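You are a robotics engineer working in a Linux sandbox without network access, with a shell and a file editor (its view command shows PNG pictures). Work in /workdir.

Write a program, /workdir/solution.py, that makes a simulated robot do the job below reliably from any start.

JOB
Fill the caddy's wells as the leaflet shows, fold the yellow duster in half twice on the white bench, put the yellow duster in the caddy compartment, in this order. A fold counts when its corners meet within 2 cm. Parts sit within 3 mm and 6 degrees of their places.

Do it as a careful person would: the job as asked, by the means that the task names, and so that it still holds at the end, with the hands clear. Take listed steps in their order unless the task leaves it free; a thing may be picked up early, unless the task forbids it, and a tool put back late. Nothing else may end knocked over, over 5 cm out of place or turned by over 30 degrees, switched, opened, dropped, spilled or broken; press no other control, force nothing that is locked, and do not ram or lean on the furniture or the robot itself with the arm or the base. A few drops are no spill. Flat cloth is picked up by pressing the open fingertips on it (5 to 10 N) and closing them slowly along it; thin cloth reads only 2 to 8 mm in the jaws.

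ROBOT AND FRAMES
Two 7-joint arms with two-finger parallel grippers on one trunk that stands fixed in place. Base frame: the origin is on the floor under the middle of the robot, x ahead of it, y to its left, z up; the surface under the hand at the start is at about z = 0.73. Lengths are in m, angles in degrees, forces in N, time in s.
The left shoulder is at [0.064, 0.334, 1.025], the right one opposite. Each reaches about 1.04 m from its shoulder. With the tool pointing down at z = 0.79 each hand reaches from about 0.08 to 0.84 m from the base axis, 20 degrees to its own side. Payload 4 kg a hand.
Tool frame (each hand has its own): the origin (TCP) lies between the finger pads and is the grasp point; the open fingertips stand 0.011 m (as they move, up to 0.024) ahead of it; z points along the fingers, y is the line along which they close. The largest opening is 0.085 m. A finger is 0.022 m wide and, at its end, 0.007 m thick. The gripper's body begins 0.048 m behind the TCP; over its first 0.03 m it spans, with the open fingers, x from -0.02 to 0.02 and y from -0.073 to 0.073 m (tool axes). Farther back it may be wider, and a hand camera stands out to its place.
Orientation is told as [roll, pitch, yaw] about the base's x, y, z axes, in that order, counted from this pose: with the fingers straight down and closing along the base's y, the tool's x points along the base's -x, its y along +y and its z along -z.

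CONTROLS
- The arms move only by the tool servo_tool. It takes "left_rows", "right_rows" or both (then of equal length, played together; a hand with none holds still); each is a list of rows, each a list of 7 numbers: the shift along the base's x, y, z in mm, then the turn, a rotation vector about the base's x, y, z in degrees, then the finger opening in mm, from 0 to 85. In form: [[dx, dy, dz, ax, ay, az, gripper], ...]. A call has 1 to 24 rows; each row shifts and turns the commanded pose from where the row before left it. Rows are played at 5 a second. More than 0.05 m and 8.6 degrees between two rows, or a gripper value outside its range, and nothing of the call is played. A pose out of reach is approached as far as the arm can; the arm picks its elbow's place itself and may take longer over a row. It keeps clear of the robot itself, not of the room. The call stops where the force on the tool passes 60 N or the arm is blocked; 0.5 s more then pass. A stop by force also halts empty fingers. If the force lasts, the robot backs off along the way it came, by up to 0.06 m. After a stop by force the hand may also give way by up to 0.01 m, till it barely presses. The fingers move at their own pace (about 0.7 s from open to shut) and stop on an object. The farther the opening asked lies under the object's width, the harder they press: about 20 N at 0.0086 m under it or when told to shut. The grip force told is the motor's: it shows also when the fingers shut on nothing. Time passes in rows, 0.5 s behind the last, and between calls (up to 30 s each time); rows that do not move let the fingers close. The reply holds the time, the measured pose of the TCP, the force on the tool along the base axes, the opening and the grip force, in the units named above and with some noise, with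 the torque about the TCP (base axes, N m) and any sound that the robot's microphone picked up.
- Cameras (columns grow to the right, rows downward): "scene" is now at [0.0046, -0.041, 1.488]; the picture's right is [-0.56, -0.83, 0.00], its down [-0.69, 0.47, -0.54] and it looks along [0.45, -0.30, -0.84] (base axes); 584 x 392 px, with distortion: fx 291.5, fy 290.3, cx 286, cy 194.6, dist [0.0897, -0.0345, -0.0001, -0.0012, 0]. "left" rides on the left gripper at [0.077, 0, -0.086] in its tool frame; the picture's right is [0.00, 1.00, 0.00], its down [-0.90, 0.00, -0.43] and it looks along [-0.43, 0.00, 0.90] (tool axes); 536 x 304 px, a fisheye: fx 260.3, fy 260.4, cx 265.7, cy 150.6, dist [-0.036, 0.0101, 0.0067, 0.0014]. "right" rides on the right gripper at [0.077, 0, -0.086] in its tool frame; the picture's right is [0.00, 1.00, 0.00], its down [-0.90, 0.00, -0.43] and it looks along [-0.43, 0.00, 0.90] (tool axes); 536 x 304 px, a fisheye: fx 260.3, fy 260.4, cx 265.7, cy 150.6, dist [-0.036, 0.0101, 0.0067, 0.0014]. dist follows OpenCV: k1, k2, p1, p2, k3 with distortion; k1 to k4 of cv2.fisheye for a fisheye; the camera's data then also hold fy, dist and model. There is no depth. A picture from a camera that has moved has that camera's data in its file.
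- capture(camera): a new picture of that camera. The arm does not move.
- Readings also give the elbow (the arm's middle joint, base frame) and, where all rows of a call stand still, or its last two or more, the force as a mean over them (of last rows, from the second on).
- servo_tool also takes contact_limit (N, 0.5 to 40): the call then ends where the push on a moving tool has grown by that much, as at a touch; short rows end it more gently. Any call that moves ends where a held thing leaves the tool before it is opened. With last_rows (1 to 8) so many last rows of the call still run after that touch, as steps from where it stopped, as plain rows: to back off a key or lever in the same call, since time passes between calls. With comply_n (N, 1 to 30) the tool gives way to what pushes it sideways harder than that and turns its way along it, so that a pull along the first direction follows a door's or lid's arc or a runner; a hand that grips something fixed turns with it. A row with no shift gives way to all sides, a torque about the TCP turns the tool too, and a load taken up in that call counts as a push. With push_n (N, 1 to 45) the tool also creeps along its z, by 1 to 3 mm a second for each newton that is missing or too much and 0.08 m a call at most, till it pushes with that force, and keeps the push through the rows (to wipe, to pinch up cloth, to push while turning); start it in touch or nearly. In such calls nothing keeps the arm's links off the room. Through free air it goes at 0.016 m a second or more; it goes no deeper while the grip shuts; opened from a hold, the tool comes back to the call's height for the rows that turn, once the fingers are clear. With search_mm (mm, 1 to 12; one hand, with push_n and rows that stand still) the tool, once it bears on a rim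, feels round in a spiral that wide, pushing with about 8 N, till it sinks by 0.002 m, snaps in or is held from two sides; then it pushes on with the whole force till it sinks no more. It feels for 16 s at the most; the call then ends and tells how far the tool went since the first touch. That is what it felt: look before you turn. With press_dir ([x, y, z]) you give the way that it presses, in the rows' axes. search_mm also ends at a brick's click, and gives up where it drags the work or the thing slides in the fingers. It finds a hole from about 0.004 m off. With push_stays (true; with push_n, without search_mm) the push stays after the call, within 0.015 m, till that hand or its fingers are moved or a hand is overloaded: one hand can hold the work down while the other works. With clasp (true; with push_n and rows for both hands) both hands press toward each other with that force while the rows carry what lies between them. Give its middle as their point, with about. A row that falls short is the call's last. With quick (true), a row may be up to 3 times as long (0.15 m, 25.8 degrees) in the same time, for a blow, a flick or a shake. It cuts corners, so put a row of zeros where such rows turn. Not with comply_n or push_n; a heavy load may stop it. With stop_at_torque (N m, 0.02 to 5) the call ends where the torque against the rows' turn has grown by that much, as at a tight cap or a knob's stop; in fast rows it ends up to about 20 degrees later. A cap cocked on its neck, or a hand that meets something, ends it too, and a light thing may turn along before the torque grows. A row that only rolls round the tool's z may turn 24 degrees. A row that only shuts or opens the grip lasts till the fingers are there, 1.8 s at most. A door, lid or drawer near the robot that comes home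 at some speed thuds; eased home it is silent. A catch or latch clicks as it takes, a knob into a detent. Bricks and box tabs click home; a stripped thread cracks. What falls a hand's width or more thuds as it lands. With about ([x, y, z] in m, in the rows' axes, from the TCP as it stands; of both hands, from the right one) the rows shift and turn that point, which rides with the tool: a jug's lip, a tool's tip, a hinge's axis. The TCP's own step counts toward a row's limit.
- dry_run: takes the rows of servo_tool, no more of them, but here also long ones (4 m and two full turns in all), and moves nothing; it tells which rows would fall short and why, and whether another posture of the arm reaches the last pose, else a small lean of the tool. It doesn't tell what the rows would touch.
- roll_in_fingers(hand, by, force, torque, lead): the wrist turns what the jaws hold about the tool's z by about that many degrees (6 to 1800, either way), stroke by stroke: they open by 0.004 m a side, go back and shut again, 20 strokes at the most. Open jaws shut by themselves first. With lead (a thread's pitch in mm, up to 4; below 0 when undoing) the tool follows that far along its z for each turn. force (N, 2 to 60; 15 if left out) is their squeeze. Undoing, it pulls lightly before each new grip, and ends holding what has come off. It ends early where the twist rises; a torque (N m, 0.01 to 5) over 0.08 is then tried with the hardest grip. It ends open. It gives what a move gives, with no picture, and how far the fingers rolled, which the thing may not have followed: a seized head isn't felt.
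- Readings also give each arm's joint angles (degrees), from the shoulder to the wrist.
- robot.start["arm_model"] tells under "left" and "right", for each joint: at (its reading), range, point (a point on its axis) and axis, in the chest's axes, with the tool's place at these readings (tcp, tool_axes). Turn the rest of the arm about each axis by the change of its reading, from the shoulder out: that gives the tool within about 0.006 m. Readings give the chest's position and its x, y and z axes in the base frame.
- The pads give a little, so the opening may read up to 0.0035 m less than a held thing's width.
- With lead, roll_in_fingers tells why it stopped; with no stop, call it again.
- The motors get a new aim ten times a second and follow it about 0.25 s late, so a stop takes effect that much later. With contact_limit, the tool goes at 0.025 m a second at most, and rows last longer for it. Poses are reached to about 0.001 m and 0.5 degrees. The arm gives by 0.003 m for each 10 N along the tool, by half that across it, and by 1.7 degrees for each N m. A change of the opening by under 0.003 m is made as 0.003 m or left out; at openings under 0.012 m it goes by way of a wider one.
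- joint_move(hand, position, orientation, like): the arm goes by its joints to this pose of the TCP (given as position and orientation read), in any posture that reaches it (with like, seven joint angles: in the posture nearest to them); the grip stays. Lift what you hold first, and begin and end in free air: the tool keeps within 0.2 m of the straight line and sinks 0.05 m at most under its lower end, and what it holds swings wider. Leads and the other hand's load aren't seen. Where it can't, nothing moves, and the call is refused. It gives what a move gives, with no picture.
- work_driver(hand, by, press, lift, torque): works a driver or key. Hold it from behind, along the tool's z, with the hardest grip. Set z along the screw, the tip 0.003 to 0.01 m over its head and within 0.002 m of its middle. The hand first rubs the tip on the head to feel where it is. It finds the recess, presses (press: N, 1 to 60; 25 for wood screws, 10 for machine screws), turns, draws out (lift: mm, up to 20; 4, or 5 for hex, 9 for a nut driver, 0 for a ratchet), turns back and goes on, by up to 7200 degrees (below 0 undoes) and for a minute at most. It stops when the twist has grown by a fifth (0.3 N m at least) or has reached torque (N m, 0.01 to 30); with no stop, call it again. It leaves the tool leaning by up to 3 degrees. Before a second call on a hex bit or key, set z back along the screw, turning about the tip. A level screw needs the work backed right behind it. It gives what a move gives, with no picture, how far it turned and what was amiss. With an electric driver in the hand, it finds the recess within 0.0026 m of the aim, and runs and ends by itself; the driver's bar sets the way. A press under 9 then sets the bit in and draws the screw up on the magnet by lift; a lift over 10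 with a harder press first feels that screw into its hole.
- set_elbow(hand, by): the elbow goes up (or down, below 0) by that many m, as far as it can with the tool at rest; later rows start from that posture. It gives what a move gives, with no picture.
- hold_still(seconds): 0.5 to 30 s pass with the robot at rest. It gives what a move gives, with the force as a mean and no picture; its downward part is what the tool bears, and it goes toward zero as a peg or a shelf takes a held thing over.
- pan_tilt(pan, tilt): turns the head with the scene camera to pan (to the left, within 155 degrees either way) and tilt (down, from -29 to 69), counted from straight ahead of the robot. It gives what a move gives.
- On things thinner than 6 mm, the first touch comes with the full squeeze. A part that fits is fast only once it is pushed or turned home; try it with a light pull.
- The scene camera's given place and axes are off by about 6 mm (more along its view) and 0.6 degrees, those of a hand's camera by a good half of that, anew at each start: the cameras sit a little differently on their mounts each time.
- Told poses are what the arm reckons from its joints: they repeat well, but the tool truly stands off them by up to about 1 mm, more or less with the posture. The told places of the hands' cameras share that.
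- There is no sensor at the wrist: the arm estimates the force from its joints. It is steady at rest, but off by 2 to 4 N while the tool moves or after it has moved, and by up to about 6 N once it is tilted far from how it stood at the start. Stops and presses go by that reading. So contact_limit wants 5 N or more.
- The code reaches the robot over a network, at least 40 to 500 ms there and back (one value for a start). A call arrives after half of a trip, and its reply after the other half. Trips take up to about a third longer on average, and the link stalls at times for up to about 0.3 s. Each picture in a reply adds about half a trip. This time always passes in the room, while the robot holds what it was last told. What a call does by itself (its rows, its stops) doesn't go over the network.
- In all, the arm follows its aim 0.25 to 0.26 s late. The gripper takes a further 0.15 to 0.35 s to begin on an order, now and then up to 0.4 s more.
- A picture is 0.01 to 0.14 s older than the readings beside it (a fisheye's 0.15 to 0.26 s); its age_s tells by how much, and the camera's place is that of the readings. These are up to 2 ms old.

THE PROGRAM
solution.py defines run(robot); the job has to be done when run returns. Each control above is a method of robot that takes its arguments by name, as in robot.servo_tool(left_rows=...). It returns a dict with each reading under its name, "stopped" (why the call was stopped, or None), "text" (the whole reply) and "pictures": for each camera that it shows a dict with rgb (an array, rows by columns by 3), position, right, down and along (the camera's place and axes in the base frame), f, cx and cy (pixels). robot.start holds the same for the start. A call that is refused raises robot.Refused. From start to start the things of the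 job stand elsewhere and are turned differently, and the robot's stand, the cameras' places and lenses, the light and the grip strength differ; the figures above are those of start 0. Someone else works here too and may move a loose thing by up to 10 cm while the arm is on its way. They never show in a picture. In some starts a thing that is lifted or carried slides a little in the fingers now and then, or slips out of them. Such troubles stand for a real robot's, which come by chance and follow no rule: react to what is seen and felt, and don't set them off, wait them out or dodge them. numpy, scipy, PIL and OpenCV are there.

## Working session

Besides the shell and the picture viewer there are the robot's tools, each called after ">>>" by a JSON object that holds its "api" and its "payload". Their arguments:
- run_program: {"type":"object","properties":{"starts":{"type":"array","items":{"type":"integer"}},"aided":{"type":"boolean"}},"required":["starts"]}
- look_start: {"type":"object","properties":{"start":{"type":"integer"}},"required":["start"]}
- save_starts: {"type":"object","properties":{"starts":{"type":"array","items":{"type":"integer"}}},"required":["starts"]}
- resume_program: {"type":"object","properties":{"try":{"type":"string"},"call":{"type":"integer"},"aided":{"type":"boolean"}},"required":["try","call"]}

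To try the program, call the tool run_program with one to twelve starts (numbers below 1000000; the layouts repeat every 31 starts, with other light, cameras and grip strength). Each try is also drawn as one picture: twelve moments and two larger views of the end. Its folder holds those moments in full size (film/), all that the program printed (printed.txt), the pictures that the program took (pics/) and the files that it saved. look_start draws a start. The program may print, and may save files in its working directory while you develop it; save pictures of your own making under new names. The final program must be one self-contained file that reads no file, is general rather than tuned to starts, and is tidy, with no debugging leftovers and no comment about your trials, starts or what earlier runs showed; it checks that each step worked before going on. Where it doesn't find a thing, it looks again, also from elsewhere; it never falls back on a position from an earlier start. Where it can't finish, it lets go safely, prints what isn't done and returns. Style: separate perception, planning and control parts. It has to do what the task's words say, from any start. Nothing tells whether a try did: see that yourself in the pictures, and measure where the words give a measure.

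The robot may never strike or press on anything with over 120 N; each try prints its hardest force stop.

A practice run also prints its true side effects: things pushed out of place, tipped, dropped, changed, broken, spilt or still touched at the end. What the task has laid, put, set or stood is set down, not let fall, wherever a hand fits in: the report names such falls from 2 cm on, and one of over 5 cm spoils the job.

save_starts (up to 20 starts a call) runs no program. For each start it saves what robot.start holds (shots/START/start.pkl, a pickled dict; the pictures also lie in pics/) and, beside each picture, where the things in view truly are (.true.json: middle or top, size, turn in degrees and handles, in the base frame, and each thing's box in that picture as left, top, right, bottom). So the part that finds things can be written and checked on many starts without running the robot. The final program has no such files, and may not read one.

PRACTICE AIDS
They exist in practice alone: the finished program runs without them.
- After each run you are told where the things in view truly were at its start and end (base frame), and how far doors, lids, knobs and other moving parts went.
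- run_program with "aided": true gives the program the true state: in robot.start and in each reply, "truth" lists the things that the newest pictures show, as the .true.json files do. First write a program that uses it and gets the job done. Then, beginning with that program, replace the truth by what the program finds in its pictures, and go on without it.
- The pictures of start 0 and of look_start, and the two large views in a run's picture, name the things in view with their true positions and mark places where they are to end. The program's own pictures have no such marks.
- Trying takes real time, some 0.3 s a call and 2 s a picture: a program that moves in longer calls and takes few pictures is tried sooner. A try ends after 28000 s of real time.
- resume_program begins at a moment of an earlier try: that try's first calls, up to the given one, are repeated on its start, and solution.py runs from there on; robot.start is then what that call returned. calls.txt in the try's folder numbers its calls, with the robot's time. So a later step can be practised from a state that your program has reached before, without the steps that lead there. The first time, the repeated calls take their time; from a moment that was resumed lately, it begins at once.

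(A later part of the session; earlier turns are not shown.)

```bash
cd /workdir; cat src/85_fill.py
```

```text
# --------------------------------------------------------------------------------------
# Control: filling the wells
# --------------------------------------------------------------------------------------

TOUCH = 6.0
SIGHT_HEIGHT = 0.022
LABEL_PLAY = np.radians(3)


class Filler:
    """Moves the parts, one transfer at a time.

    `engaged` tells whether the fingers are down round a part, `hold` its pose in the tool frame once they
    grip it, and `span` its width between them.
    """

    def __init__(self, bench):
        self.bench, self.rig, self.scene = bench, bench.rig, bench.scene
        self.part = self.hand = self.hold = self.span = None
        self.engaged = False

    def fill_all(self):
        for part in self.bench.survey():
            self.fill(part)
            if part.label and not self.face_label(part):
                print(f"{part.name}: its label could not be turned to the front")

    def check_all(self):
        """Sees that all parts still sit in their wells."""
        bench, scene = self.bench, self.scene
        unseen = dict(enumerate(scene.filled))
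        for spot in ((0.03, 0.0), (0.09, 0.07), (0.09, -0.07), (0.15, 0.0)):
            view = bench.look_over(place(scene.caddy, [*spot, 0.0]), 0.89)
            bench.follow_caddy(view)
            unseen = {well: part for well, part in unseen.items() if not is_seated([view], scene, part, well)}
            if not unseen:
                return
        raise Setback("no longer seen in its well: " + ", ".join(part.name for part in unseen.values()))

    def fill(self, part):
        """Puts a part in the next well. After a setback it looks for the part anew, after every second one for all loose parts."""
        bench, scene, setbacks = self.bench, self.scene, 0
        for _ in range(16):
            self.part = part
            try:
                self.carry_out(self.choose(part))
            except Setback as setback:
                print(f"{self.part.name}: {setback}")
                self.get_rid()
                setbacks += 1
                bench.look_again(self.part, everything=setbacks % 2 == 0)
                if length(scene.parts[part].p - scene.next_seat().p) < 0.006:
                    self.confirm(part, bench.look_over(scene.parts[part].p, 0.86))
            if part in scene.filled:
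                return
            if setbacks > 6:
                break
        raise Setback(f"the {part.name} would not go into its well")

    def hands(self):
        return Hands({hand: wrist_roll(hand, self.rig.aim[hand]) for hand in HANDS},
                     {hand: 1.0 * (hand != self.bench.hand) + 0.5 * (hand not in self.bench.calibrated) for hand in HANDS})

    def choose(self, part):
        """The cheapest next transfer that the robot expects to be able to follow."""
        rig, bench = self.rig, self.bench
        for transfer in next_transfers(self.scene, part, self.hands())[:8]:
            hand = transfer.hand
            bench.use(hand)
            there = bench.way(hand, rig.aim[hand], transfer.pick, rig.last_joint(hand))
            onward = bench.way(hand, transfer.pick, transfer.put, wrist_roll(hand, transfer.pick))
            away = [moved(transfer.put, UP * 0.05)]
            if there and onward and rig.would_reach({hand: there}) and rig.would_reach({hand: there + onward + away}):
                return transfer
        raise Setback("there is no way to take it")

    def carry_out(self, transfer):
        self.part, self.hand = transfer.part, transfer.hand
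        if not self.take(transfer.pick):
            return
        self.rig.shift([self.hand], UP * 0.012, 0.006)
        self.check_grip()
        if transfer.to_well:
            self.insert(transfer.put)
            self.let_go()
            if not self.confirm(self.part, self.rig.look(self.hand)):
                raise Setback("it does not sit in its well")
        else:
            self.set_down(transfer.put)
            self.let_go()
            self.check_put()

    def over(self, tool):
        """The tool raised so that its fingertips are clear of the part."""
        top = place(self.scene.parts[self.part], part_skin(self.part, 0.008))[:, 2].max()
        lowest = place(tool, hand_skin(opening_for(self.span, FINGER_PLAY)))[:, 2].min()
        return moved(tool, UP * (top + 0.012 - lowest))

    def take(self, pick):
        """Grips the part, unless it stands a little otherwise than was planned for."""
        rig, scene, part, hand = self.rig, self.scene, self.part, self.hand
        planned = scene.parts[part]
        self.span = span_of(part, hold_of(pick, planned))
        self.bench.travel(hand, self.over(pick), opening_for(self.span, FINGER_PLAY))
        pose, score = check_part([rig.look(hand)], scene, part, planned)
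        log('TAKE',part.name,round(score,2),(pose.p-planned.p)*1000)
        if score < LIKELY:
            raise Setback("it is not where it was seen")
        scene.parts[part] = pose = settled(scene, part, pose)
        shift = level(middle_of(part, pose) - middle_of(part, planned))
        if length(shift) > 0.004 or pose.R[:, 2] @ planned.R[:, 2] < np.cos(np.radians(7)):
            return False
        aim = rig.corrected(hand, moved(pick, shift))
        rig.move({hand: self.over(aim)})
        self.engaged = True
        if rig.move({hand: aim}, 0.005, contact_limit=TOUCH + 1):
            if rig.pose[hand].p[2] > pick.p[2] + 0.002:
                raise Setback("the fingers met something on the way down")
            rig.shift([hand], UP * 0.003)
        rig.grip([hand], 0.0, 1)
        rig.rest()
        self.hold = hold_of(rig.pose[hand], pose)
        self.check_grip()
        return True

    def holds(self):
        return self.hold is not None and -0.008 < self.rig.width(self.hand) - self.span < 0.002

    def check_grip(self):
        if not self.holds():
            raise Setback("it is not in the fingers")

    def carry_to(self, tool):
        """Takes the part to a pose of the tool and looks how it lies in the fingers and where the caddy is.

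        Tells whether both are about as they were thought to be.
        """
        rig, scene, part, hand, before = self.rig, self.scene, self.part, self.hand, self.hold
        self.bench.travel(hand, tool, load=(part, before))
        self.check_grip()
        view = rig.look(hand)
        hold, share = find_held(view.without(scene.bodies(without=[part])), part, before)
        if share < 0.28:
            raise Setback("it could not be made out in the fingers")
        self.hold, scene.parts[part] = hold, compose(view.tool, hold)
        astray = self.bench.follow_caddy(view) if view.camera.R[2, 2] < -0.6 else 0.0
        log('SIGHT',round(share,2),(hold.p-before.p)*1000,round(hold_tilt(hold)-hold_tilt(before),1),round(astray*1000,1),rig.width(hand))
        return astray < 0.005 and length(hold.p - before.p) < 0.006 and abs(hold_tilt(hold) - hold_tilt(before)) < 7

    def new_put(self, into):
        clearance, roll = Clearance(self.scene, self.part), wrist_roll(self.hand, self.rig.aim[self.hand])
        cost, put = best_put(clearance, into(clearance), self.hand, self.hold, roll)
        if not np.isfinite(cost):
            raise Setback("it can't be set down as it lies in the fingers")
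        return put

    def set_down(self, put):
        """Lowers the part in the compartment until that bears it."""
        for _ in range(3):
            if self.carry_to(moved(put, UP * SIGHT_HEIGHT)):
                break
            put = self.new_put(into_compartment)
        self.lower(SIGHT_HEIGHT + 0.01)
        self.check_grip()
        self.scene.parts[self.part] = compose(self.rig.pose[self.hand], self.hold)

    def lower(self, most):
        """Down until something bears the hand, and back till it barely presses."""
        if self.rig.shift([self.hand], -UP * most, 0.0025, contact_limit=TOUCH):
            self.rig.shift([self.hand], UP * 0.001)

    def insert(self, put):
        """Sights the part on its well and lowers it; where it lands on the rim, it is felt into the well."""
        rig, scene, part, hand = self.rig, self.scene, self.part, self.hand

        def at(height):
            return tool_for(self.hold, moved(scene.next_seat(), UP * (WELL_DEPTH + height)), swing_and_twist(put.R)[1])

        def depth():
            return CADDY_TOP - compose(rig.pose[hand], self.hold).p[2]

        for _ in range(5):
            if not self.carry_to(at(SIGHT_HEIGHT)):
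                put = self.new_put(into_well)
                continue
            rig.move({hand: rig.corrected(hand, at(0.005))}, 0.01)
            rig.shift([hand], -UP * (WELL_DEPTH + 0.01), 0.0025, contact_limit=TOUCH + 1)
            log('DOWN',(compose(rig.pose[hand], self.hold).p-scene.next_seat().p)@tool_frame(at(0).R[:,0])*1000,rig.force(hand))
            for feeling in ({}, {"search_mm": 2.5}):
                if depth() < WELL_DEPTH - 0.003 and (depth() < WELL_DEPTH / 2 or not feeling):
                    rig.press([hand], 8, rows=8, **feeling)
                    log('FELT',feeling,(compose(rig.pose[hand], self.hold).p-scene.next_seat().p)@tool_frame(at(0).R[:,0])*1000,rig.force(hand))
            self.check_grip()
            if depth() >= WELL_DEPTH / 2:
                rig.shift([hand], UP * 0.001)
                scene.parts[part] = scene.next_seat()
                return
            rig.shift([hand], UP * (max(depth(), 0.0) + 0.008), 0.004)
        raise Setback("it would not go into its well")

    def let_go(self):
        """Opens the fingers and raises them clear of the part."""
        rig, hand = self.rig, self.hand
        if not self.engaged:
            return
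        if rig.opening[hand] == 0.0:
            rig.grip([hand], opening_for(self.span, RELEASE_PLAY), 1)
        self.hold, self.engaged = None, False
        rig.settle(hand)
        rig.move({hand: leaned_into_reach(hand, rig.aim[hand].p + UP * 0.065, rig.aim[hand].R)}, 0.015)

    def get_rid(self):
        """Frees the hand: what it holds is set down in the compartment, or failing that right under it."""
        if self.holds():
            try:
                self.set_down(self.new_put(into_compartment))
            except Setback:
                self.lower(0.15 if self.holds() else 0.0)
        self.let_go()

    def check_put(self):
        """Sees that the part is where it was put in the compartment."""
        scene, part = self.scene, self.part
        views = [self.rig.look(self.hand), self.bench.look_over(middle_of(part, scene.parts[part]))]
        pose, score = check_part(views, scene, part, scene.parts[part])
        log('PUT',part.name,round(score,2),(pose.p-scene.parts[part].p)*1000)
        if score < LIKELY:
            raise Setback("it is not where it was put")
        scene.parts[part] = settled(scene, part, pose)

    def confirm(self, part, view):
        """Counts the part as done if the view shows it seated in the next well."""
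        scene, well = self.scene, len(self.scene.filled)
        self.bench.follow_caddy(view)
        if is_seated([view], scene, part, well):
            scene.filled.append(part)
            scene.parts[part] = scene.seat(well)
        return part in scene.filled

    def label_error(self, part):
        """By how much a seated part's label is turned from the front, as seen from the side of the empty wells."""
        bench, scene, well = self.bench, self.scene, self.scene.filled.index(part)
        label = place(scene.seat(well), UP * part.label[1])
        its_end = scene.caddy.R @ along(np.pi + np.radians(part.label[3] / 2))
        view = bench.look_over(label, label[2], (-0.055, 0.0, 0.05), its_end)
        bench.follow_caddy(view)
        return find_label([view.without(scene.bodies(without=scene.filled))], stub_of(part), scene.seat(well))[0]

    def face_label(self, part):
        """Turns a seated part, stroke by stroke, until its label is to the front; tells whether it is."""
        for _ in range(6):
            try:
                error = self.label_error(part)
                log('LABEL', part.name, round(np.degrees(error)), label_truth(part))
                if abs(error) < LABEL_PLAY:
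                    return True
                self.twist(twists(self.scene, part, -error, self.hands()))
            except Setback as setback:
                print(f"{part.name}: {setback}")
                self.let_go()
        return False

    def twist(self, options):
        if not options:
            raise Setback("there is no room to turn it")
        _, self.part, _, self.hand, pick, put = options[0]
        log('TWIST', self.hand, round(options[0].cost, 1), round(np.degrees(turn_vector(put.R @ pick.R.T)[2])), round(np.degrees(np.arcsin(pick.R[2, 0]))))
        self.bench.use(self.hand)
        if self.take(pick):
            aim = self.rig.aim[self.hand]
            stopped = self.rig.move({self.hand: Pose(aim.p, put.R @ pick.R.T @ aim.R)})
            log('TWISTED', stopped, self.rig.force(self.hand))
            self.let_go()
```

```bash
cd /workdir; cat src/20_hand.py src/72_grasp.py
```

```text
# --------------------------------------------------------------------------------------
# The robot's shape and reach
# --------------------------------------------------------------------------------------

HANDS = ("left", "right")
OTHER = {"left": "right", "right": "left"}
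SHOULDER = {"left": np.array([0.06, 0.33, 1.025]), "right": np.array([0.06, -0.33, 1.025])}
ROBOT_PLATE, ROBOT_PLATE_TOP = ((-0.1, 0.17), (-0.465, 0.465)), 0.74
UPPER_ARM, FOREARM, WRIST_BACK = 0.421, 0.314, 0.31
STRETCH = (0.28, 0.703)
CLEAR_OF_CHEST = 0.2
ROLL_LIMIT = np.radians(158)
WIDE_OPEN = 0.085
FINGER_HALF_WIDTH = 0.011
FINGER_THICKNESS = 0.007


def fingertip(opening):
    """How far the fingertips stand ahead of the TCP."""
    return np.sqrt(0.0575 ** 2 - (opening / 2 - 0.0057) ** 2) - 0.033


def hand_links(opening):
    """The hand as four-sided prisms in the tool frame, each as two faces of four corners."""
    y, z = opening / 2, fingertip(opening)
    swing = np.arcsin((y - 0.0057) / 0.0575)
    ky, kz = 0.0306 + 0.0317 * np.sin(swing + 1.0), -0.0835 + 0.0317 * np.cos(swing + 1.0)
    finger = [
        (0.011, [(y, z), (y + 0.007, z), (y + 0.007, z - 0.04), (y, z - 0.04)]),
        (0.008, [(y, z - 0.006), (y + 0.012, z - 0.006), (y + 0.017, z - 0.04), (y, z - 0.04)]),
        (0.014, [(y + 0.002, z - 0.038), (y + 0.029, z - 0.043), (y + 0.029, z - 0.058), (y + 0.002, z - 0.058)]),
        (0.014, [(y + 0.020, z - 0.055), (y + 0.031, z - 0.046), (ky + 0.008, kz + 0.003), (ky - 0.006, kz - 0.006)]),
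        (0.020, [(y + 0.001, z - 0.039), (y + 0.014, z - 0.042), (0.024, -0.080), (0.005, -0.074)]),
    ]
    links = [[[(x, side * v, w) for v, w in section] for x in (-half, half)]
             for half, section in finger for side in (-1, 1)]
    blocks = [((-0.038, 0.038), 0.043, -0.066), ((0.03, 0.105), 0.027, -0.06)]
    links += [[rectangle(xs, (-half, half), w) for w in (front, -0.13)] for xs, half, front in blocks]
    return np.array(links)


@functools.lru_cache(maxsize=None)
def hand_skin(opening):
    """Points on the hand and the wrist, close enough together that no part fits between them."""
    points = [circle(UP * z, 0.048, 18)[0] for z in np.arange(-0.13, -0.37, -0.03)]
    for one, other in hand_links(opening):
        for k in range(4):
            for a, b in ((one[k], one[k - 1]), (other[k], other[k - 1]), (one[k], other[k]), (one[k], other[k - 1])):
                points.append(np.linspace(a, b, int(length(b - a) / 0.011) + 2))
    return np.unique(np.concatenate(points).round(4), axis=0)


def tool_frame(side, tilt=0.0):
    """Fingers down with the camera toward `side`; a positive tilt (degrees) points them that way too."""
    x, tilt = unit(level(side)), np.radians(tilt)
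    return np.column_stack([x * np.cos(tilt) + UP * np.sin(tilt), np.cross(x, UP),
                            x * np.sin(tilt) - UP * np.cos(tilt)])


def swing_and_twist(R):
    """The turn that leans the tool out of the vertical, and the heading of its camera."""
    axis = np.cross(-UP, R[:, 2])
    swing = unit(axis) * np.arctan2(length(axis), -R[2, 2])
    return swing, heading(turn(-swing) @ R[:, 0])


def lean_of(pose):
    """By how many degrees the fingers lean out of the vertical."""
    return np.degrees(length(swing_and_twist(pose.R)[0]))


def shoulder_to_wrist(hand, pose):
    return pose.p - WRIST_BACK * pose.R[:, 2] - SHOULDER[hand]


def wrist_roll(hand, pose):
    return wrap(swing_and_twist(pose.R)[1] - heading(shoulder_to_wrist(hand, pose)))


def wrist_bend(hand, pose):
    """The least that the wrist is bent, in degrees, wherever the elbow is. Where this passes 0, the wrist may flip over."""
    arm = shoulder_to_wrist(hand, pose)
    forearm = (arm @ arm + FOREARM ** 2 - UPPER_ARM ** 2) / (2 * length(arm) * FOREARM)
    return np.degrees(np.arccos(pose.R[:, 2] @ unit(arm)) - np.arccos(np.clip(forearm, -1, 1)))


def in_reach(hand, pose):
    return STRETCH[0] <= length(shoulder_to_wrist(hand, pose)) <= STRETCH[1]


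def can_take(hand, pose):
    return in_reach(hand, pose) and abs(wrist_roll(hand, pose)) < ROLL_LIMIT


def leaned_into_reach(hand, point, R, local=(0.0, 0.0, 0.0)):
    """The pose that puts a point of the tool on `point`, leaning from R no more than the reach asks."""
    pose = Pose(point - R @ local, R)
    arm = shoulder_to_wrist(hand, pose)
    axis = unit(np.cross(R[:, 2], arm)) * (1 if length(arm) > STRETCH[1] else -1)
    for lean in np.radians(np.arange(0.5, 60, 0.5)):
        if in_reach(hand, pose):
            break
        leaned = turn(axis * lean) @ R
        pose = Pose(point - leaned @ local, leaned)
    return pose
# --------------------------------------------------------------------------------------
# Planning: taking a part and setting it down
# --------------------------------------------------------------------------------------

FINGER_PLAY = 0.006
RELEASE_PLAY = 0.004
BARE_FOOT = 0.0245
HEADINGS = np.radians(np.arange(0, 360, 10))
MARGIN_COSTS = ((0.010, 0.0), (0.007, 0.6), (0.004, 2.5), (0.002, 8.0))
TIGHT = 3.0
GRIP_PLACES = ((0.0, 0.0), (8.0, -0.14), (8.0, 0.14), (8.0, -0.25))
Transfer = namedtuple("Transfer", "cost part to_well hand pick put")


class Hands(namedtuple("Hands", "rolls efforts")):
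    """By hand: how its wrist is rolled, and what it costs to bring it to the work."""

    def cost(self, hand, pose):
        return self.efforts[hand] + 0.15 * abs(wrist_roll(hand, pose) - self.rolls[hand])


def by_ends(hold):
    return abs(hold.R[1, 2]) > 0.7


def span_of(part, hold):
    """How wide a held part is between the pads."""
    return height_of(part) if by_ends(hold) else 2 * radius_of(part)


def opening_for(span, play):
    return round(min(span + 2 * play, WIDE_OPEN), 4)


def reach_down(span, R):
    """How far the fingertips reach under the TCP when they hold something this wide."""
    return fingertip(span - 0.004) * abs(R[2, 2]) + FINGER_HALF_WIDTH * abs(R[2, 0]) + span / 2 * abs(R[2, 1])


def over_ground(scene, point, R, span):
    """The tool aimed at a point of a lying part, as deep as the ground allows."""
    height = max(scene.ground(point) + 0.0025, point[2] - 0.02) + reach_down(span, R)
    return Pose(point + R[:, 2] * (height - point[2]) / R[2, 2], R)


def picks(scene, part, pose, higher=0.0):
    """Tool poses that hold the part as it stands or lies, in groups that hold it the same way.

    `higher` moves the grip from its usual place toward the part's top.
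    """
    span = 2 * radius_of(part)
    if is_lying(pose):
        waist = place(pose, UP * (part.waist + higher))
        for sign, tilt in itertools.product((1, -1), range(-60, 61, 10)):
            yield [over_ground(scene, waist, tool_frame(sign * pose.R[:, 2], tilt), span)]
        return
    standing = pose if pose.R[2, 2] > 0 else flipped(part, pose)
    for tilt in (0, 6, -6, 12, -12, 20, -20, 30, -30, 45, -45):
        middle = UP * (BARE_FOOT + higher + reach_down(span, tool_frame(along(0.0), tilt)))
        tools = [compose(standing, Pose(middle, tool_frame(along(angle), tilt))) for angle in HEADINGS]
        yield [tool for tool in tools if abs(tool.R[2, 1]) < 0.2]


def end_picks(scene, part, pose):
    """Tool poses that hold a lying part by its two ends, for where it lies too close along something."""
    axis = pose.R[:, 2]
    if abs(axis[2]) < 0.4:
        for y, tilt, aside in itertools.product((axis, -axis), np.radians(range(-45, 46, 15)), (0.0, 0.004, -0.004)):
            x = turn(axis * tilt) @ unit(np.cross(UP, y))
            R = np.column_stack([x, y, np.cross(x, y)])
            yield [over_ground(scene, middle_of(part, pose) + aside * x, R, height_of(part))]


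def hold_of(tool, pose):
    """The part's pose in the tool frame once the pads have centred it."""
    hold = compose(inverse(tool), pose)
    if by_ends(hold):
        return hold
    axis = unit(hold.R[:, 2] * [1, 0, 1])
    return Pose(hold.p * [1, 0, 1], np.column_stack([np.cross([0, 1, 0], axis), [0, 1, 0], axis]))


def hold_tilt(hold):
    """By how many degrees the tool is tilted when the held part is upright."""
    return 90.0 if by_ends(hold) else np.degrees(np.arctan2(hold.R[0, 2], -hold.R[2, 2]))


def tool_for(hold, pose, angle):
    """The tool pose that stands a held part on this pose, with the camera toward `angle`."""
    return compose(Pose(pose.p, turn(UP * (angle + np.pi))), inverse(hold))


class Clearance:
    """What it costs to come down on a pose with the fingers round a part."""

    def __init__(self, scene, part):
        self.scene, self.part = scene, part
        self.terrains = [(Terrain(scene, margin, 0.001, part), cost) for margin, cost in MARGIN_COSTS]

    def cost(self, hand, pose, hold, play):
        if not (can_take(hand, pose) and in_reach(hand, moved(pose, UP * 0.05))):
            return np.inf
        skin = hand_skin(opening_for(span_of(self.part, hold), play))
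        cramped = 120 * max(CLEAR_OF_CHEST - place(pose, -UP * WRIST_BACK)[0], 0.0)
        return cramped + next((cost for terrain, cost in self.terrains if terrain.lift(pose, skin) <= 0), np.inf)


def into_well(clearance):
    """Ends of a transfer with the part in the next well, best where the neighbours don't hide the well."""
    scene = clearance.scene
    filled_side = scene.caddy.R[:, 1] * bool(scene.filled)

    def puts(hold):
        if abs(hold_tilt(hold)) < 21:
            for angle in HEADINGS:
                yield (1.5 * max(along(angle) @ filled_side, 0) + 0.06 * max(hold_tilt(hold), 0),
                       tool_for(hold, scene.next_seat(), angle))

    return puts


def into_compartment(clearance):
    """Ends of a transfer with the part on a free spot of the compartment.

    It is stood upright if the hold allows that, else laid so that it can be stood up next. The middle is
    kept for parts that lie.
    """
    scene, part = clearance.scene, clearance.part
    others = [pose.p for other, pose in scene.parts.items() if other is not part and other not in scene.filled]
    spots = [(-0.025, 0.0), (-0.025, 0.04), (-0.025, -0.04)] if is_lying(scene.parts[part]) else [
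        (-0.083, 0.083), (-0.083, -0.083), (-0.083, 0.0), (-0.02, 0.083), (-0.02, -0.083)]
    spots = [level(place(scene.caddy, [*spot, 0.0]), CADDY_FLOOR) for spot in spots]
    spots = [spot for spot in spots if all(length(spot - other) > 0.07 for other in others)][:3]

    @functools.lru_cache(maxsize=None)
    def standing_up(spot, degrees):
        laid = lying_pose(part, spots[spot], np.radians(degrees), CADDY_FLOOR)
        holds = [(pick, hold_of(pick, laid)) for pick, in picks(scene, part, laid)]
        return min([6.0] + [clearance.cost(hand, pick, hold, FINGER_PLAY) for pick, hold in holds
                            if abs(hold_tilt(hold)) < 51 for hand in HANDS])

    def puts(hold):
        tilt = hold_tilt(hold)
        for (number, spot), angle in itertools.product(enumerate(spots), HEADINGS[::2]):
            if abs(tilt) < 61:
                yield 4.0 + 0.0008 * tilt ** 2, tool_for(hold, upright(*spot, 0.0), angle)
            elif abs(abs(tilt) - 90) < 46:
                R = tool_frame(along(angle), tilt - np.sign(tilt) * 90)
                yield (11.0 + standing_up(number, round(np.degrees(heading(R @ hold.R[:, 2])))),
                       Pose(spot + UP * radius_of(part) - R @ middle_of(part, hold), R))

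    return puts


def best_put(clearance, target, hand, hold, roll):
    """The cost and the tool pose of the best of a target's ends for a held part, from this roll of the wrist."""
    ends = [(extra + clearance.cost(hand, tool, hold, RELEASE_PLAY) + 0.15 * abs(wrist_roll(hand, tool) - roll), tool)
            for extra, tool in target(hold)]
    return min(ends, key=lambda option: option[0], default=(np.inf, None))


def transfers(clearance, groups, to_well, hands):
    """Ways to move a part into the next well, or else the compartment, one for each hand and group of picks."""
    part, found = clearance.part, []
    target = into_well(clearance) if to_well else into_compartment(clearance)
    for group, hand in itertools.product(groups, HANDS):
        hold = hold_of(group[0], clearance.scene.parts[part])
        cost, pick = min(((clearance.cost(hand, tool, hold, FINGER_PLAY) + hands.cost(hand, tool), tool) for tool in group),
                         key=lambda option: option[0])
        if np.isfinite(cost):
            extra, put = best_put(clearance, target, hand, hold, wrist_roll(hand, pick))
            found.append(Transfer(cost + extra + 0.04 * lean_of(pick), part, to_well, hand, pick, put))
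    return [transfer for transfer in found if np.isfinite(transfer.cost)]


def twists(scene, part, by, hands):
    """Ways to turn a part in its well by an angle, or by as much of it as its neighbours and the wrist allow."""
    clearance, seat, step, found = Clearance(scene, part), scene.parts[part], HEADINGS[1], []
    shoulder = max(height for radius, height in part.profile if radius == radius_of(part))
    for group, hand in itertools.product(picks(scene, part, seat, shoulder - 0.014 - BARE_FOOT), HANDS):
        hold = hold_of(group[0], seat)
        costs = np.array([clearance.cost(hand, tool, hold, FINGER_PLAY) for tool in group])
        for first, pick in enumerate(group):
            worst = np.maximum.accumulate(costs[(first + np.arange(int(abs(by) / step) + 2) * int(np.sign(by))) % len(group)])
            steps = np.sum(worst < TIGHT) - 1
            if steps > 0 and lean_of(pick) < 21:
                angle = np.clip(by, -steps * step, steps * step)
                cost = worst[steps] + 3.0 * (angle != by) + 3.0 * abs(by - angle) + 0.2 * lean_of(pick) + hands.cost(hand, pick)
                found.append(Transfer(cost, part, True, hand, pick, Pose(pick.p, turn(UP * angle) @ pick.R)))
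    return sorted(found, key=lambda transfer: transfer.cost)


def dearer(options, extra):
    return [transfer._replace(cost=transfer.cost + extra) for transfer in options if np.isfinite(extra)]


def cheapest(options):
    return min((transfer.cost for transfer in options), default=np.inf)


def own_transfers(scene, part, hands):
    """Ways to take a part to the next well or by way of the compartment, with unusual grips only where it needs them."""
    clearance, pose, seat = Clearance(scene, part), scene.parts[part], scene.next_seat()
    later = min(best_put(clearance, into_well(clearance), hand, hold_of(group[0], seat), hands.rolls[hand])[0]
                for group in picks(scene, part, seat) for hand in HANDS)
    grips = [(extra, picks(scene, part, pose, share * height_of(part))) for extra, share in GRIP_PLACES]
    for extra, groups in grips + [(8.0, end_picks(scene, part, pose))]:
        groups = list(groups)
        options = transfers(clearance, groups, True, hands) + dearer(transfers(clearance, groups, False, hands), later)
        if options:
            return dearer(options, extra)
    return []


def next_transfers(scene, part, hands):
    """The best next moves toward putting a part in its well: its own, or first taking away a neighbour of it or of the well."""
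    options, ends = own_transfers(scene, part, hands), np.array([scene.parts[part].p, scene.next_seat().p])
    for other, pose in scene.parts.items():
        if cheapest(options) > TIGHT and other not in (part, *scene.filled) and length(ends - pose.p).min() < 0.15:
            cleared = copy.copy(scene)
            cleared.parts = {**scene.parts, other: moved(pose, -UP)}
            options += dearer(transfers(Clearance(scene, other), picks(scene, other, pose), False, hands),
                              min(cheapest(own_transfers(cleared, part, hands)), 40.0 + length(ends - pose.p).min()))
    return sorted(options, key=lambda transfer: transfer.cost)
```

```bash
cd /workdir; cat src/80_rig.py src/82_bench.py src/90_run.py; cat tmp/plan.py
```

```text
# --------------------------------------------------------------------------------------
# Control: the arms and their cameras
# --------------------------------------------------------------------------------------

MOST_ROWS = 24
DOWN = [0.0, 0.0, -1.0]
TOOL_AT_ZERO = [-1.0, 1.0, -1.0]


class Setback(Exception):
    """A step did not work; the message tells which."""


class Rig:
    """Both arms, with what they read and what they were last told."""

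    def __init__(self, robot):
        self.robot = robot
        self._read(robot.start)
        self.aim = dict(self.pose)
        self.opening = {hand: min(self.width(hand), WIDE_OPEN) for hand in HANDS}
        self.mount = {hand: np.zeros(6) for hand in HANDS}
        self.at_rest = True

    def _read(self, reply):
        self.reply = reply
        self.pose = {hand: Pose(np.array(reply[hand + "_position"]),
                                Rotation.from_euler("xyz", reply[hand + "_orientation"], degrees=True).as_matrix()
                                * TOOL_AT_ZERO) for hand in HANDS}

    def width(self, hand):
        return self.reply[hand + "_gripper_width"]

    def force(self, hand):
        return np.array(self.reply[hand + "_ft_force"])

    def last_joint(self, hand):
        return np.radians(self.reply[hand + "_joint angles"][6]) * (-1 if hand == "left" else 1)

    def wait(self, seconds=0.5):
        self._read(self.robot.hold_still(seconds=seconds))

    def turn_head(self, pan, tilt):
        self._read(self.robot.pan_tilt(pan=pan, tilt=tilt))
        self.wait()

    def rest(self):
        """Waits until neither the arms nor the fingers move."""
        for _ in range(6):
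            if self.at_rest:
                break
            before = {hand: (self.pose[hand], self.width(hand)) for hand in HANDS}
            self.wait()
            self.at_rest = all(length(self.pose[hand].p - pose.p) < 0.0008 and abs(self.width(hand) - width) < 0.0005
                               and length(turn_vector(self.pose[hand].R @ pose.R.T)) < 0.006
                               for hand, (pose, width) in before.items())

    def settle(self, *hands):
        """In free air: takes the poses reached as the ones to go on from."""
        self.rest()
        self.aim.update({hand: self.pose[hand] for hand in hands})

    def view_of(self, camera, picture):
        if camera not in HANDS:
            return View(picture)
        return View(picture, self.pose[camera], self.width(camera), self.mount[camera])

    def look(self, camera):
        self.rest()
        return self.view_of(camera, self.robot.capture(camera=camera)["pictures"][camera])

    def _rows(self, hand, track):
        lasts = [self.aim[hand]] + [pose for pose, _ in track]
        return [np.r_[(pose.p - last.p) * 1000, np.degrees(turn_vector(pose.R @ last.R.T)), opening * 1000].tolist()
                for last, (pose, opening) in zip(lasts, track)]

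    def _astray(self, hands):
        return any(length(self.pose[hand].p - self.aim[hand].p) > 0.009
                   or length(turn_vector(self.pose[hand].R @ self.aim[hand].R.T)) > 0.08 for hand in hands)

    def play(self, tracks, **options):
        """Plays lists of (pose, opening) by hand, and tells why they were stopped, if they were."""
        tracks = playable(self.aim, tracks)
        for first in range(0, max(map(len, tracks.values())), MOST_ROWS):
            piece = {hand: track[first:first + MOST_ROWS] for hand, track in tracks.items()}
            self._read(self.robot.servo_tool(**{hand + "_rows": self._rows(hand, piece[hand]) for hand in piece}, **options))
            self.at_rest = False
            for hand in piece:
                self.aim[hand], self.opening[hand] = piece[hand][-1]
            stopped = self.reply["stopped"]
            if not stopped and "push_n" not in options and self._astray(tracks):
                self.rest()
                stopped = "the arm fell short" if self._astray(tracks) else None
            if stopped:
                self.aim.update({hand: self.pose[hand] for hand in tracks})
                return stopped
        return None

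    def follow(self, ways, opening=None, **options):
        """Plays lists of poses by hand, with one more row at the end for the arm to catch up."""
        return self.play({hand: [(pose, self.opening[hand] if opening is None else opening) for pose in way + way[-1:]]
                          for hand, way in ways.items()}, **options)

    def move(self, goals, step=ROW_SHIFT, opening=None, **options):
        """Straight to nearby poses."""
        return self.follow({hand: in_rows([self.aim[hand], goal], step) for hand, goal in goals.items()}, opening, **options)

    def shift(self, hands, by, step=ROW_SHIFT, **options):
        return self.move({hand: moved(self.aim[hand], by) for hand in hands}, step, **options)

    def grip(self, hands, opening, rows=2, **options):
        return self.play({hand: [(self.aim[hand], opening)] * rows for hand in hands}, **options)

    def press(self, hands, force, rows=2, **options):
        """Creeps straight down until the tools push with this force, and goes on from where they end."""
        self.play({hand: [(self.aim[hand], self.opening[hand])] * rows for hand in hands}, push_n=force, press_dir=DOWN, **options)
        self.aim.update({hand: self.pose[hand] for hand in hands})

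    def is_awry(self, hand):
        """Whether the arm has worked itself into a posture with the elbow out or the wrist bent backward."""
        joints = self.reply[hand + "_joint angles"]
        return abs(joints[2]) > 35 or abs(joints[4]) > 45 or joints[5] < 0

    def rearrange(self, hand):
        """In free air: brings an arm that is awry back to having its elbow up."""
        if not self.is_awry(hand):
            return
        pose, sign = self.aim[hand], -1 if hand == "left" else 1
        bearing, roll = sign * np.degrees([heading(shoulder_to_wrist(hand, pose)), wrist_roll(hand, pose)])
        angles = Rotation.from_matrix(pose.R * TOOL_AT_ZERO).as_euler("xyz", degrees=True)
        log('REARRANGE', np.round(self.reply[hand + '_joint angles']))
        try:
            self._read(self.robot.joint_move(hand=hand, position=pose.p.tolist(), orientation=angles.tolist(),
                                             like=[bearing, 25.0, 0.0, 100.0, 0.0, 55.0, roll]))
        except self.robot.Refused as e:
            log('REFUSED', e)
            self._read(self.robot.set_elbow(hand=hand, by=0.4))
        self.at_rest = False
        self.settle(hand)
        log('REARRANGED', np.round(self.reply[hand + "_joint angles"]), self.reply['text'][:0])

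    def corrected(self, hand, goal):
        """The aim for a nearby pose, allowing for what the arm at rest now misses its aim by."""
        aim, pose = self.aim[hand], self.pose[hand]
        return Pose(goal.p + aim.p - pose.p, goal.R @ pose.R.T @ aim.R)

    def would_reach(self, ways):
        """Whether the robot expects to follow these lists of poses from where it stands."""
        count = max(map(len, ways.values()))
        picks = np.unique(np.linspace(0, count - 1, MOST_ROWS).round().astype(int))
        rows = {hand + "_rows": self._rows(hand, [(way[min(k, len(way) - 1)], self.opening[hand]) for k in picks])
                for hand, way in ways.items()}
        return not any("would fall short" in key for key in self.robot.dry_run(**rows))
# --------------------------------------------------------------------------------------
# Control: getting about the bench and looking at it
# --------------------------------------------------------------------------------------

LOOK_HEIGHT, FREE_HEIGHT = 0.92, 0.96
SURVEY = ((0.02, 0.02), (0.02, 0.17), (0.12, 0.31), (0.0, 0.32), (-0.13, 0.32))
WIDER_SURVEY = ((-0.2, 0.15), (-0.15, 0.0), (-0.17, -0.2), (0.0, -0.2), (-0.05, 0.15), (0.2, 0.32), (-0.2, 0.32))


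class Bench:
    """The robot at the bench: what it knows of the scene, and the moves that keep clear of it."""

    def __init__(self, robot):
        self.rig = Rig(robot)
        self.scene = None
        self.calibrated, self.parked = set(), set()
        self.hand = None

    def find_scene(self):
        """Finds the bench, the caddy and the leaflet, turning the head if the first pictures don't show them."""
        views = [self.rig.view_of(camera, picture) for camera, picture in self.rig.robot.start["pictures"].items()]
        for pan, tilt in ((0, 55), (40, 55), (-40, 55), (20, 68), (-20, 68), (None, None)):
            bench = find_bench(views)
            things = bench and (find_caddy(views, bench), find_leaflet(views, bench))
            if things and None not in things:
                self.scene = Scene(bench, *things)
                return
            if pan is not None:
                self.rig.turn_head(pan, tilt)
                views.append(self.rig.look("scene"))
        raise Setback("the bench, the caddy and the leaflet were not all found")

    def way(self, hand, start, goal, joint, load=None):
        """Rows from start to goal. `load` is a held part, which may slide down, with its pose in the tool frame."""
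        skin = hand_skin(round(self.rig.opening[hand] if load is None else span_of(*load), 3))
        if load is not None:
            body = place(load[1], part_skin(load[0], 0.008))
            skin = np.vstack([skin, body, body + [0.0, 0.0, SLIDE_ROOM]])
        return route(Terrain(self.scene, TRAVEL_MARGIN, TRAVEL_MARGIN, load and load[0]), hand, start, goal, skin, joint)

    def travel(self, hand, goal, opening=None, load=None):
        rig = self.rig
        if opening is not None and abs(opening - rig.opening[hand]) > 0.001:
            rig.grip([hand], opening)
        rows = self.way(hand, rig.aim[hand], goal, rig.last_joint(hand), load)
        self.parked.discard(hand)
        if rows and rig.is_awry(hand) and not rig.would_reach({hand: rows}):
            self.unwind(hand)
            rows = self.way(hand, rig.aim[hand], goal, rig.last_joint(hand), load)
        stopped = "no free way" if rows is None else rig.follow({hand: rows})
        if stopped:
            raise Setback(f"the {hand} hand did not get there: {stopped}")

    def unwind(self, hand):
        """Takes the hand up and away from the wall, where its arm is free to find a better posture."""
        rig, bench = self.rig, self.scene.bench
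        high = leaned_into_reach(hand, level(rig.aim[hand].p, max(rig.aim[hand].p[2], FREE_HEIGHT)), rig.aim[hand].R)
        back = max(local_to(bench, high.p)[0] + 0.18, 0.0) * bench.R[:, 0]
        log('UNWIND', MM(high.p), np.round(rig.reply[hand + '_joint angles']))
        rig.follow({hand: in_rows([rig.aim[hand], high, leaned_into_reach(hand, high.p - back, high.R)])})
        rig.settle(hand)
        rig.rearrange(hand)

    def park(self, hand):
        if hand not in self.parked:
            self.travel(hand, parking(hand, self.scene.bench))
            self.parked.add(hand)

    def use(self, hand):
        """Makes room for a hand, and the first time finds how its camera sits."""
        self.park(OTHER[hand])
        self.hand = hand
        if hand not in self.calibrated:
            self.calibrate(hand)

    def calibrate(self, hand):
        rig, scene = self.rig, self.scene
        point = level(place(scene.caddy, [0.06, 0.0, 0.0]), 0.87)
        rolls = np.radians([135, 45, -45, -135]) * (1 if wrist_roll(hand, rig.aim[hand]) > 0 else -1)
        views = []
        for roll in rolls:
            side = along(heading(point - SHOULDER[hand]) + roll)
            self.travel(hand, leaned_into_reach(hand, point, tool_frame(side)), WIDE_OPEN)
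            views.append(rig.look(hand).without(scene.bodies()))
        caddy, fit = calibrate(views, scene.caddy, scene.empty_wells())
        if share_found(fit) < 0.8:
            again = calibrate(views, find_caddy(views, scene.bench) or caddy, scene.empty_wells())
            caddy, fit = max((caddy, fit), again, key=lambda found: share_found(found[1]))
        log('CALIBRATED', hand, round(share_found(fit), 2))
        if share_found(fit) < 0.6:
            raise Setback("the caddy was not found from close by")
        scene.move_caddy(caddy)
        rig.mount[hand] = fit.values[4:]
        self.calibrated.add(hand)
        return [view.mounted(rig.mount[hand]) for view in views]

    def follow_caddy(self, view):
        """Brings the caddy's pose up to date from a hand's view, with the head's help if it has been moved.

        Tells how far it stood from where it was last seen.
        """
        scene, before = self.scene, self.scene.caddy
        caddy, fit = refine_caddy([view.without(scene.bodies())], before, scene.empty_wells())
        if share_found(fit) < 0.5:
            scene.move_caddy(find_caddy([view, self.rig.look("scene")], scene.bench, before) or before)
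            caddy, fit = refine_caddy([view.without(scene.bodies())], scene.caddy, scene.empty_wells(), (12, 8, 5, 3, 2, 2))
        scene.move_caddy(caddy if share_found(fit) >= 0.5 else before)
        if share_found(fit) < 0.5:
            raise Setback("the caddy was not found")
        return length(place(caddy, rectangle(*CADDY_TOP_FACE)) - place(before, rectangle(*CADDY_TOP_FACE))).max()

    def look_over(self, point, height=LOOK_HEIGHT, local=(0.0, 0.0, 0.0), side=None):
        """A view with a point of the tool over a point, and if that can be with the camera to this side, or else left or right."""
        hand, now = self.hand, self.rig.aim[self.hand]
        terrain = Terrain(self.scene, TRAVEL_MARGIN, TRAVEL_MARGIN)

        def cost(pose):
            roll = wrist_roll(hand, pose)
            askew = abs(pose.R[:, 0] @ self.scene.bench.R[:, 0]) if side is None else 4 * length(pose.R[:, 0] - side)
            return (abs(roll - wrist_roll(hand, now)) * 0.3 + 10 * (abs(roll) > ROLL_LIMIT) + 4 * length(swing_and_twist(pose.R)[0])
                    + 30 * max(terrain.lift(pose, hand_skin(WIDE_OPEN)), 0) + askew)

        pose = min((leaned_into_reach(hand, level(point, height), tool_frame(along(angle)), local) for angle in HEADINGS[::2]), key=cost)
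        lift = max(terrain.lift(pose, hand_skin(WIDE_OPEN)), 0)
        if lift < 0.15:
            self.travel(hand, leaned_into_reach(hand, pose.p + UP * lift, pose.R), WIDE_OPEN)
        return self.rig.look(hand)

    def nearer_hand(self, point):
        return min(HANDS, key=lambda hand: abs(length(level(point - SHOULDER[hand])) - 0.4))

    def survey(self):
        """Looks the bench over, and tells the order of the parts that the leaflet shows."""
        scene = self.scene
        self.hand = self.nearer_hand(place(scene.bench, [0.0, 0.12, 0.0]))
        self.park(OTHER[self.hand])
        views = self.calibrate(self.hand)
        order = None
        for back, side in ((0.04, 0.0), (0.07, 0.06), (0.07, -0.06), (0.12, 0.0)):
            views.append(self.look_over(place(scene.leaflet, [-back, PLAN_CENTRE[0] + side, 0.0]), 0.91))
            scene.leaflet = find_leaflet(views, scene.bench) or scene.leaflet
            order = read_plan(views, scene.leaflet)
            if order:
                break
        else:
            raise Setback("the leaflet could not be read")
        views += [self.look_over(place(scene.bench, [*stop, 0.0])) for stop in SURVEY]
        scene.bench = refine_bench(views, scene.bench)
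        scene.board = find_board(views, scene.bench, scene.caddy)
        self.search(views)
        return order

    def search(self, views, first=()):
        """Looks for the parts whose places aren't known, from these points first and then all over the bench."""
        scene = self.scene
        stops = [*first, *(place(scene.bench, [*stop, 0.0]) for stop in (SURVEY if len(first) else ()) + WIDER_SURVEY)]
        while True:
            if len(views) > 1:
                find_parts(views, scene, min(SURE, LIKELY + 0.02 * len(stops)))
            if not scene.missing():
                return
            if not stops:
                raise Setback("not found: " + ", ".join(part.name for part in scene.missing()))
            views.append(self.look_over(stops.pop(0)))

    def look_again(self, part, everything=False):
        """Forgets where a part was, or all loose parts, and looks for them, first round that part's place."""
        scene = self.scene
        last, (ahead, left) = scene.parts.pop(part).p, scene.bench.R.T[:2]
        if everything:
            scene.parts = {other: scene.parts[other] for other in scene.filled}
        self.search([], [last + 0.05 * left, last - 0.05 * left, last - 0.06 * ahead])
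# --------------------------------------------------------------------------------------
# The job
# --------------------------------------------------------------------------------------

STEPS = ("fill the caddy's wells", "fold the duster in half", "fold it in half again", "put it in the compartment")


def worked(step, *arguments):
    """Does a step and tells whether it worked; if it didn't, prints why."""
    try:
        step(*arguments)
    except Exception as trouble:
        log('EXC', _tb.format_exc()[-700:].replace('\n', ' | '))
        print(f"Stopped: {trouble}")
        return False
    return True


def run(robot):
    bench, undone = Bench(robot), list(STEPS)
    if worked(bench.find_scene):
        filler, folder = Filler(bench), Folder(bench)
        for step in (filler.fill_all, folder.fold_once, folder.fold_again, folder.stow):
            if not worked(step):
                break
            undone.pop(0)
        worked(filler.get_rid)
        worked(folder.let_go)
        if not undone and not worked(filler.check_all):
            undone.append(STEPS[0])
        for hand in HANDS:
            worked(bench.park, hand)
    print("Not done: " + "; ".join(undone) if undone else "Done.")
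from dev import *
import time
SC=pickle.load(open('tmp/sc23.pkl','rb'))
def truth_scene(s):
    T=tab.truth(s); B=tframe(T['white bench']); t=T.get('polishing kit leaflet'); L=moved(tframe(t,.73),-tframe(t).R[:,0]*.0945) if t else Pose(place(B,[.095,.03,0]),B.R)
    sc=Scene(B,tframe(T['wooden caddy'],CADDY_TOP),L); t=T.get('polishing project board'); sc.board=tframe(t) if t else Pose(place(B,[-.095,.18,0]),B.R)
    for p in PARTS:
        t=T[p.name]; sc.parts[p]=Pose(*SC[s][4][p.name]) if t['tilt']>10 else upright(*t['centre'][:2],t['foot_top_z'][0],0)
    return sc
if __name__=='__main__':
  for s in (map(int,sys.argv[1:]) if sys.argv[1:] else range(31)):
    sc=truth_scene(s); rolls={h:0 for h in HANDS}; hc={h:0 for h in HANDS}; o=[]; t0=time.time()
    for k,p in enumerate(PARTS):
        for n in range(6):
            R=next_transfers(sc,p,Hands(rolls,hc))
            if not R: o.append('NONE'); break
            t=R[0]; hold=hold_of(t.pick,sc.parts[t.part]); o.append('%s%s%s %.1f t%d/%d'%(t.part.name[0],'W' if t.to_well else 'C',t.hand[0],t.cost,round(np.degrees(np.arcsin(t.pick.R[2,0]))),round(hold_tilt(hold))))
            hc={h:1.5*(h!=t.hand) for h in HANDS}; rolls[t.hand]=wrist_roll(t.hand,t.put); sc.parts[t.part]=compose(t.put,hold)
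            if t.to_well: break
        sc.filled.append(p); sc.parts[p]=sc.seat(k)
    print(s,' | '.join(o),round(time.time()-t0,1))
```

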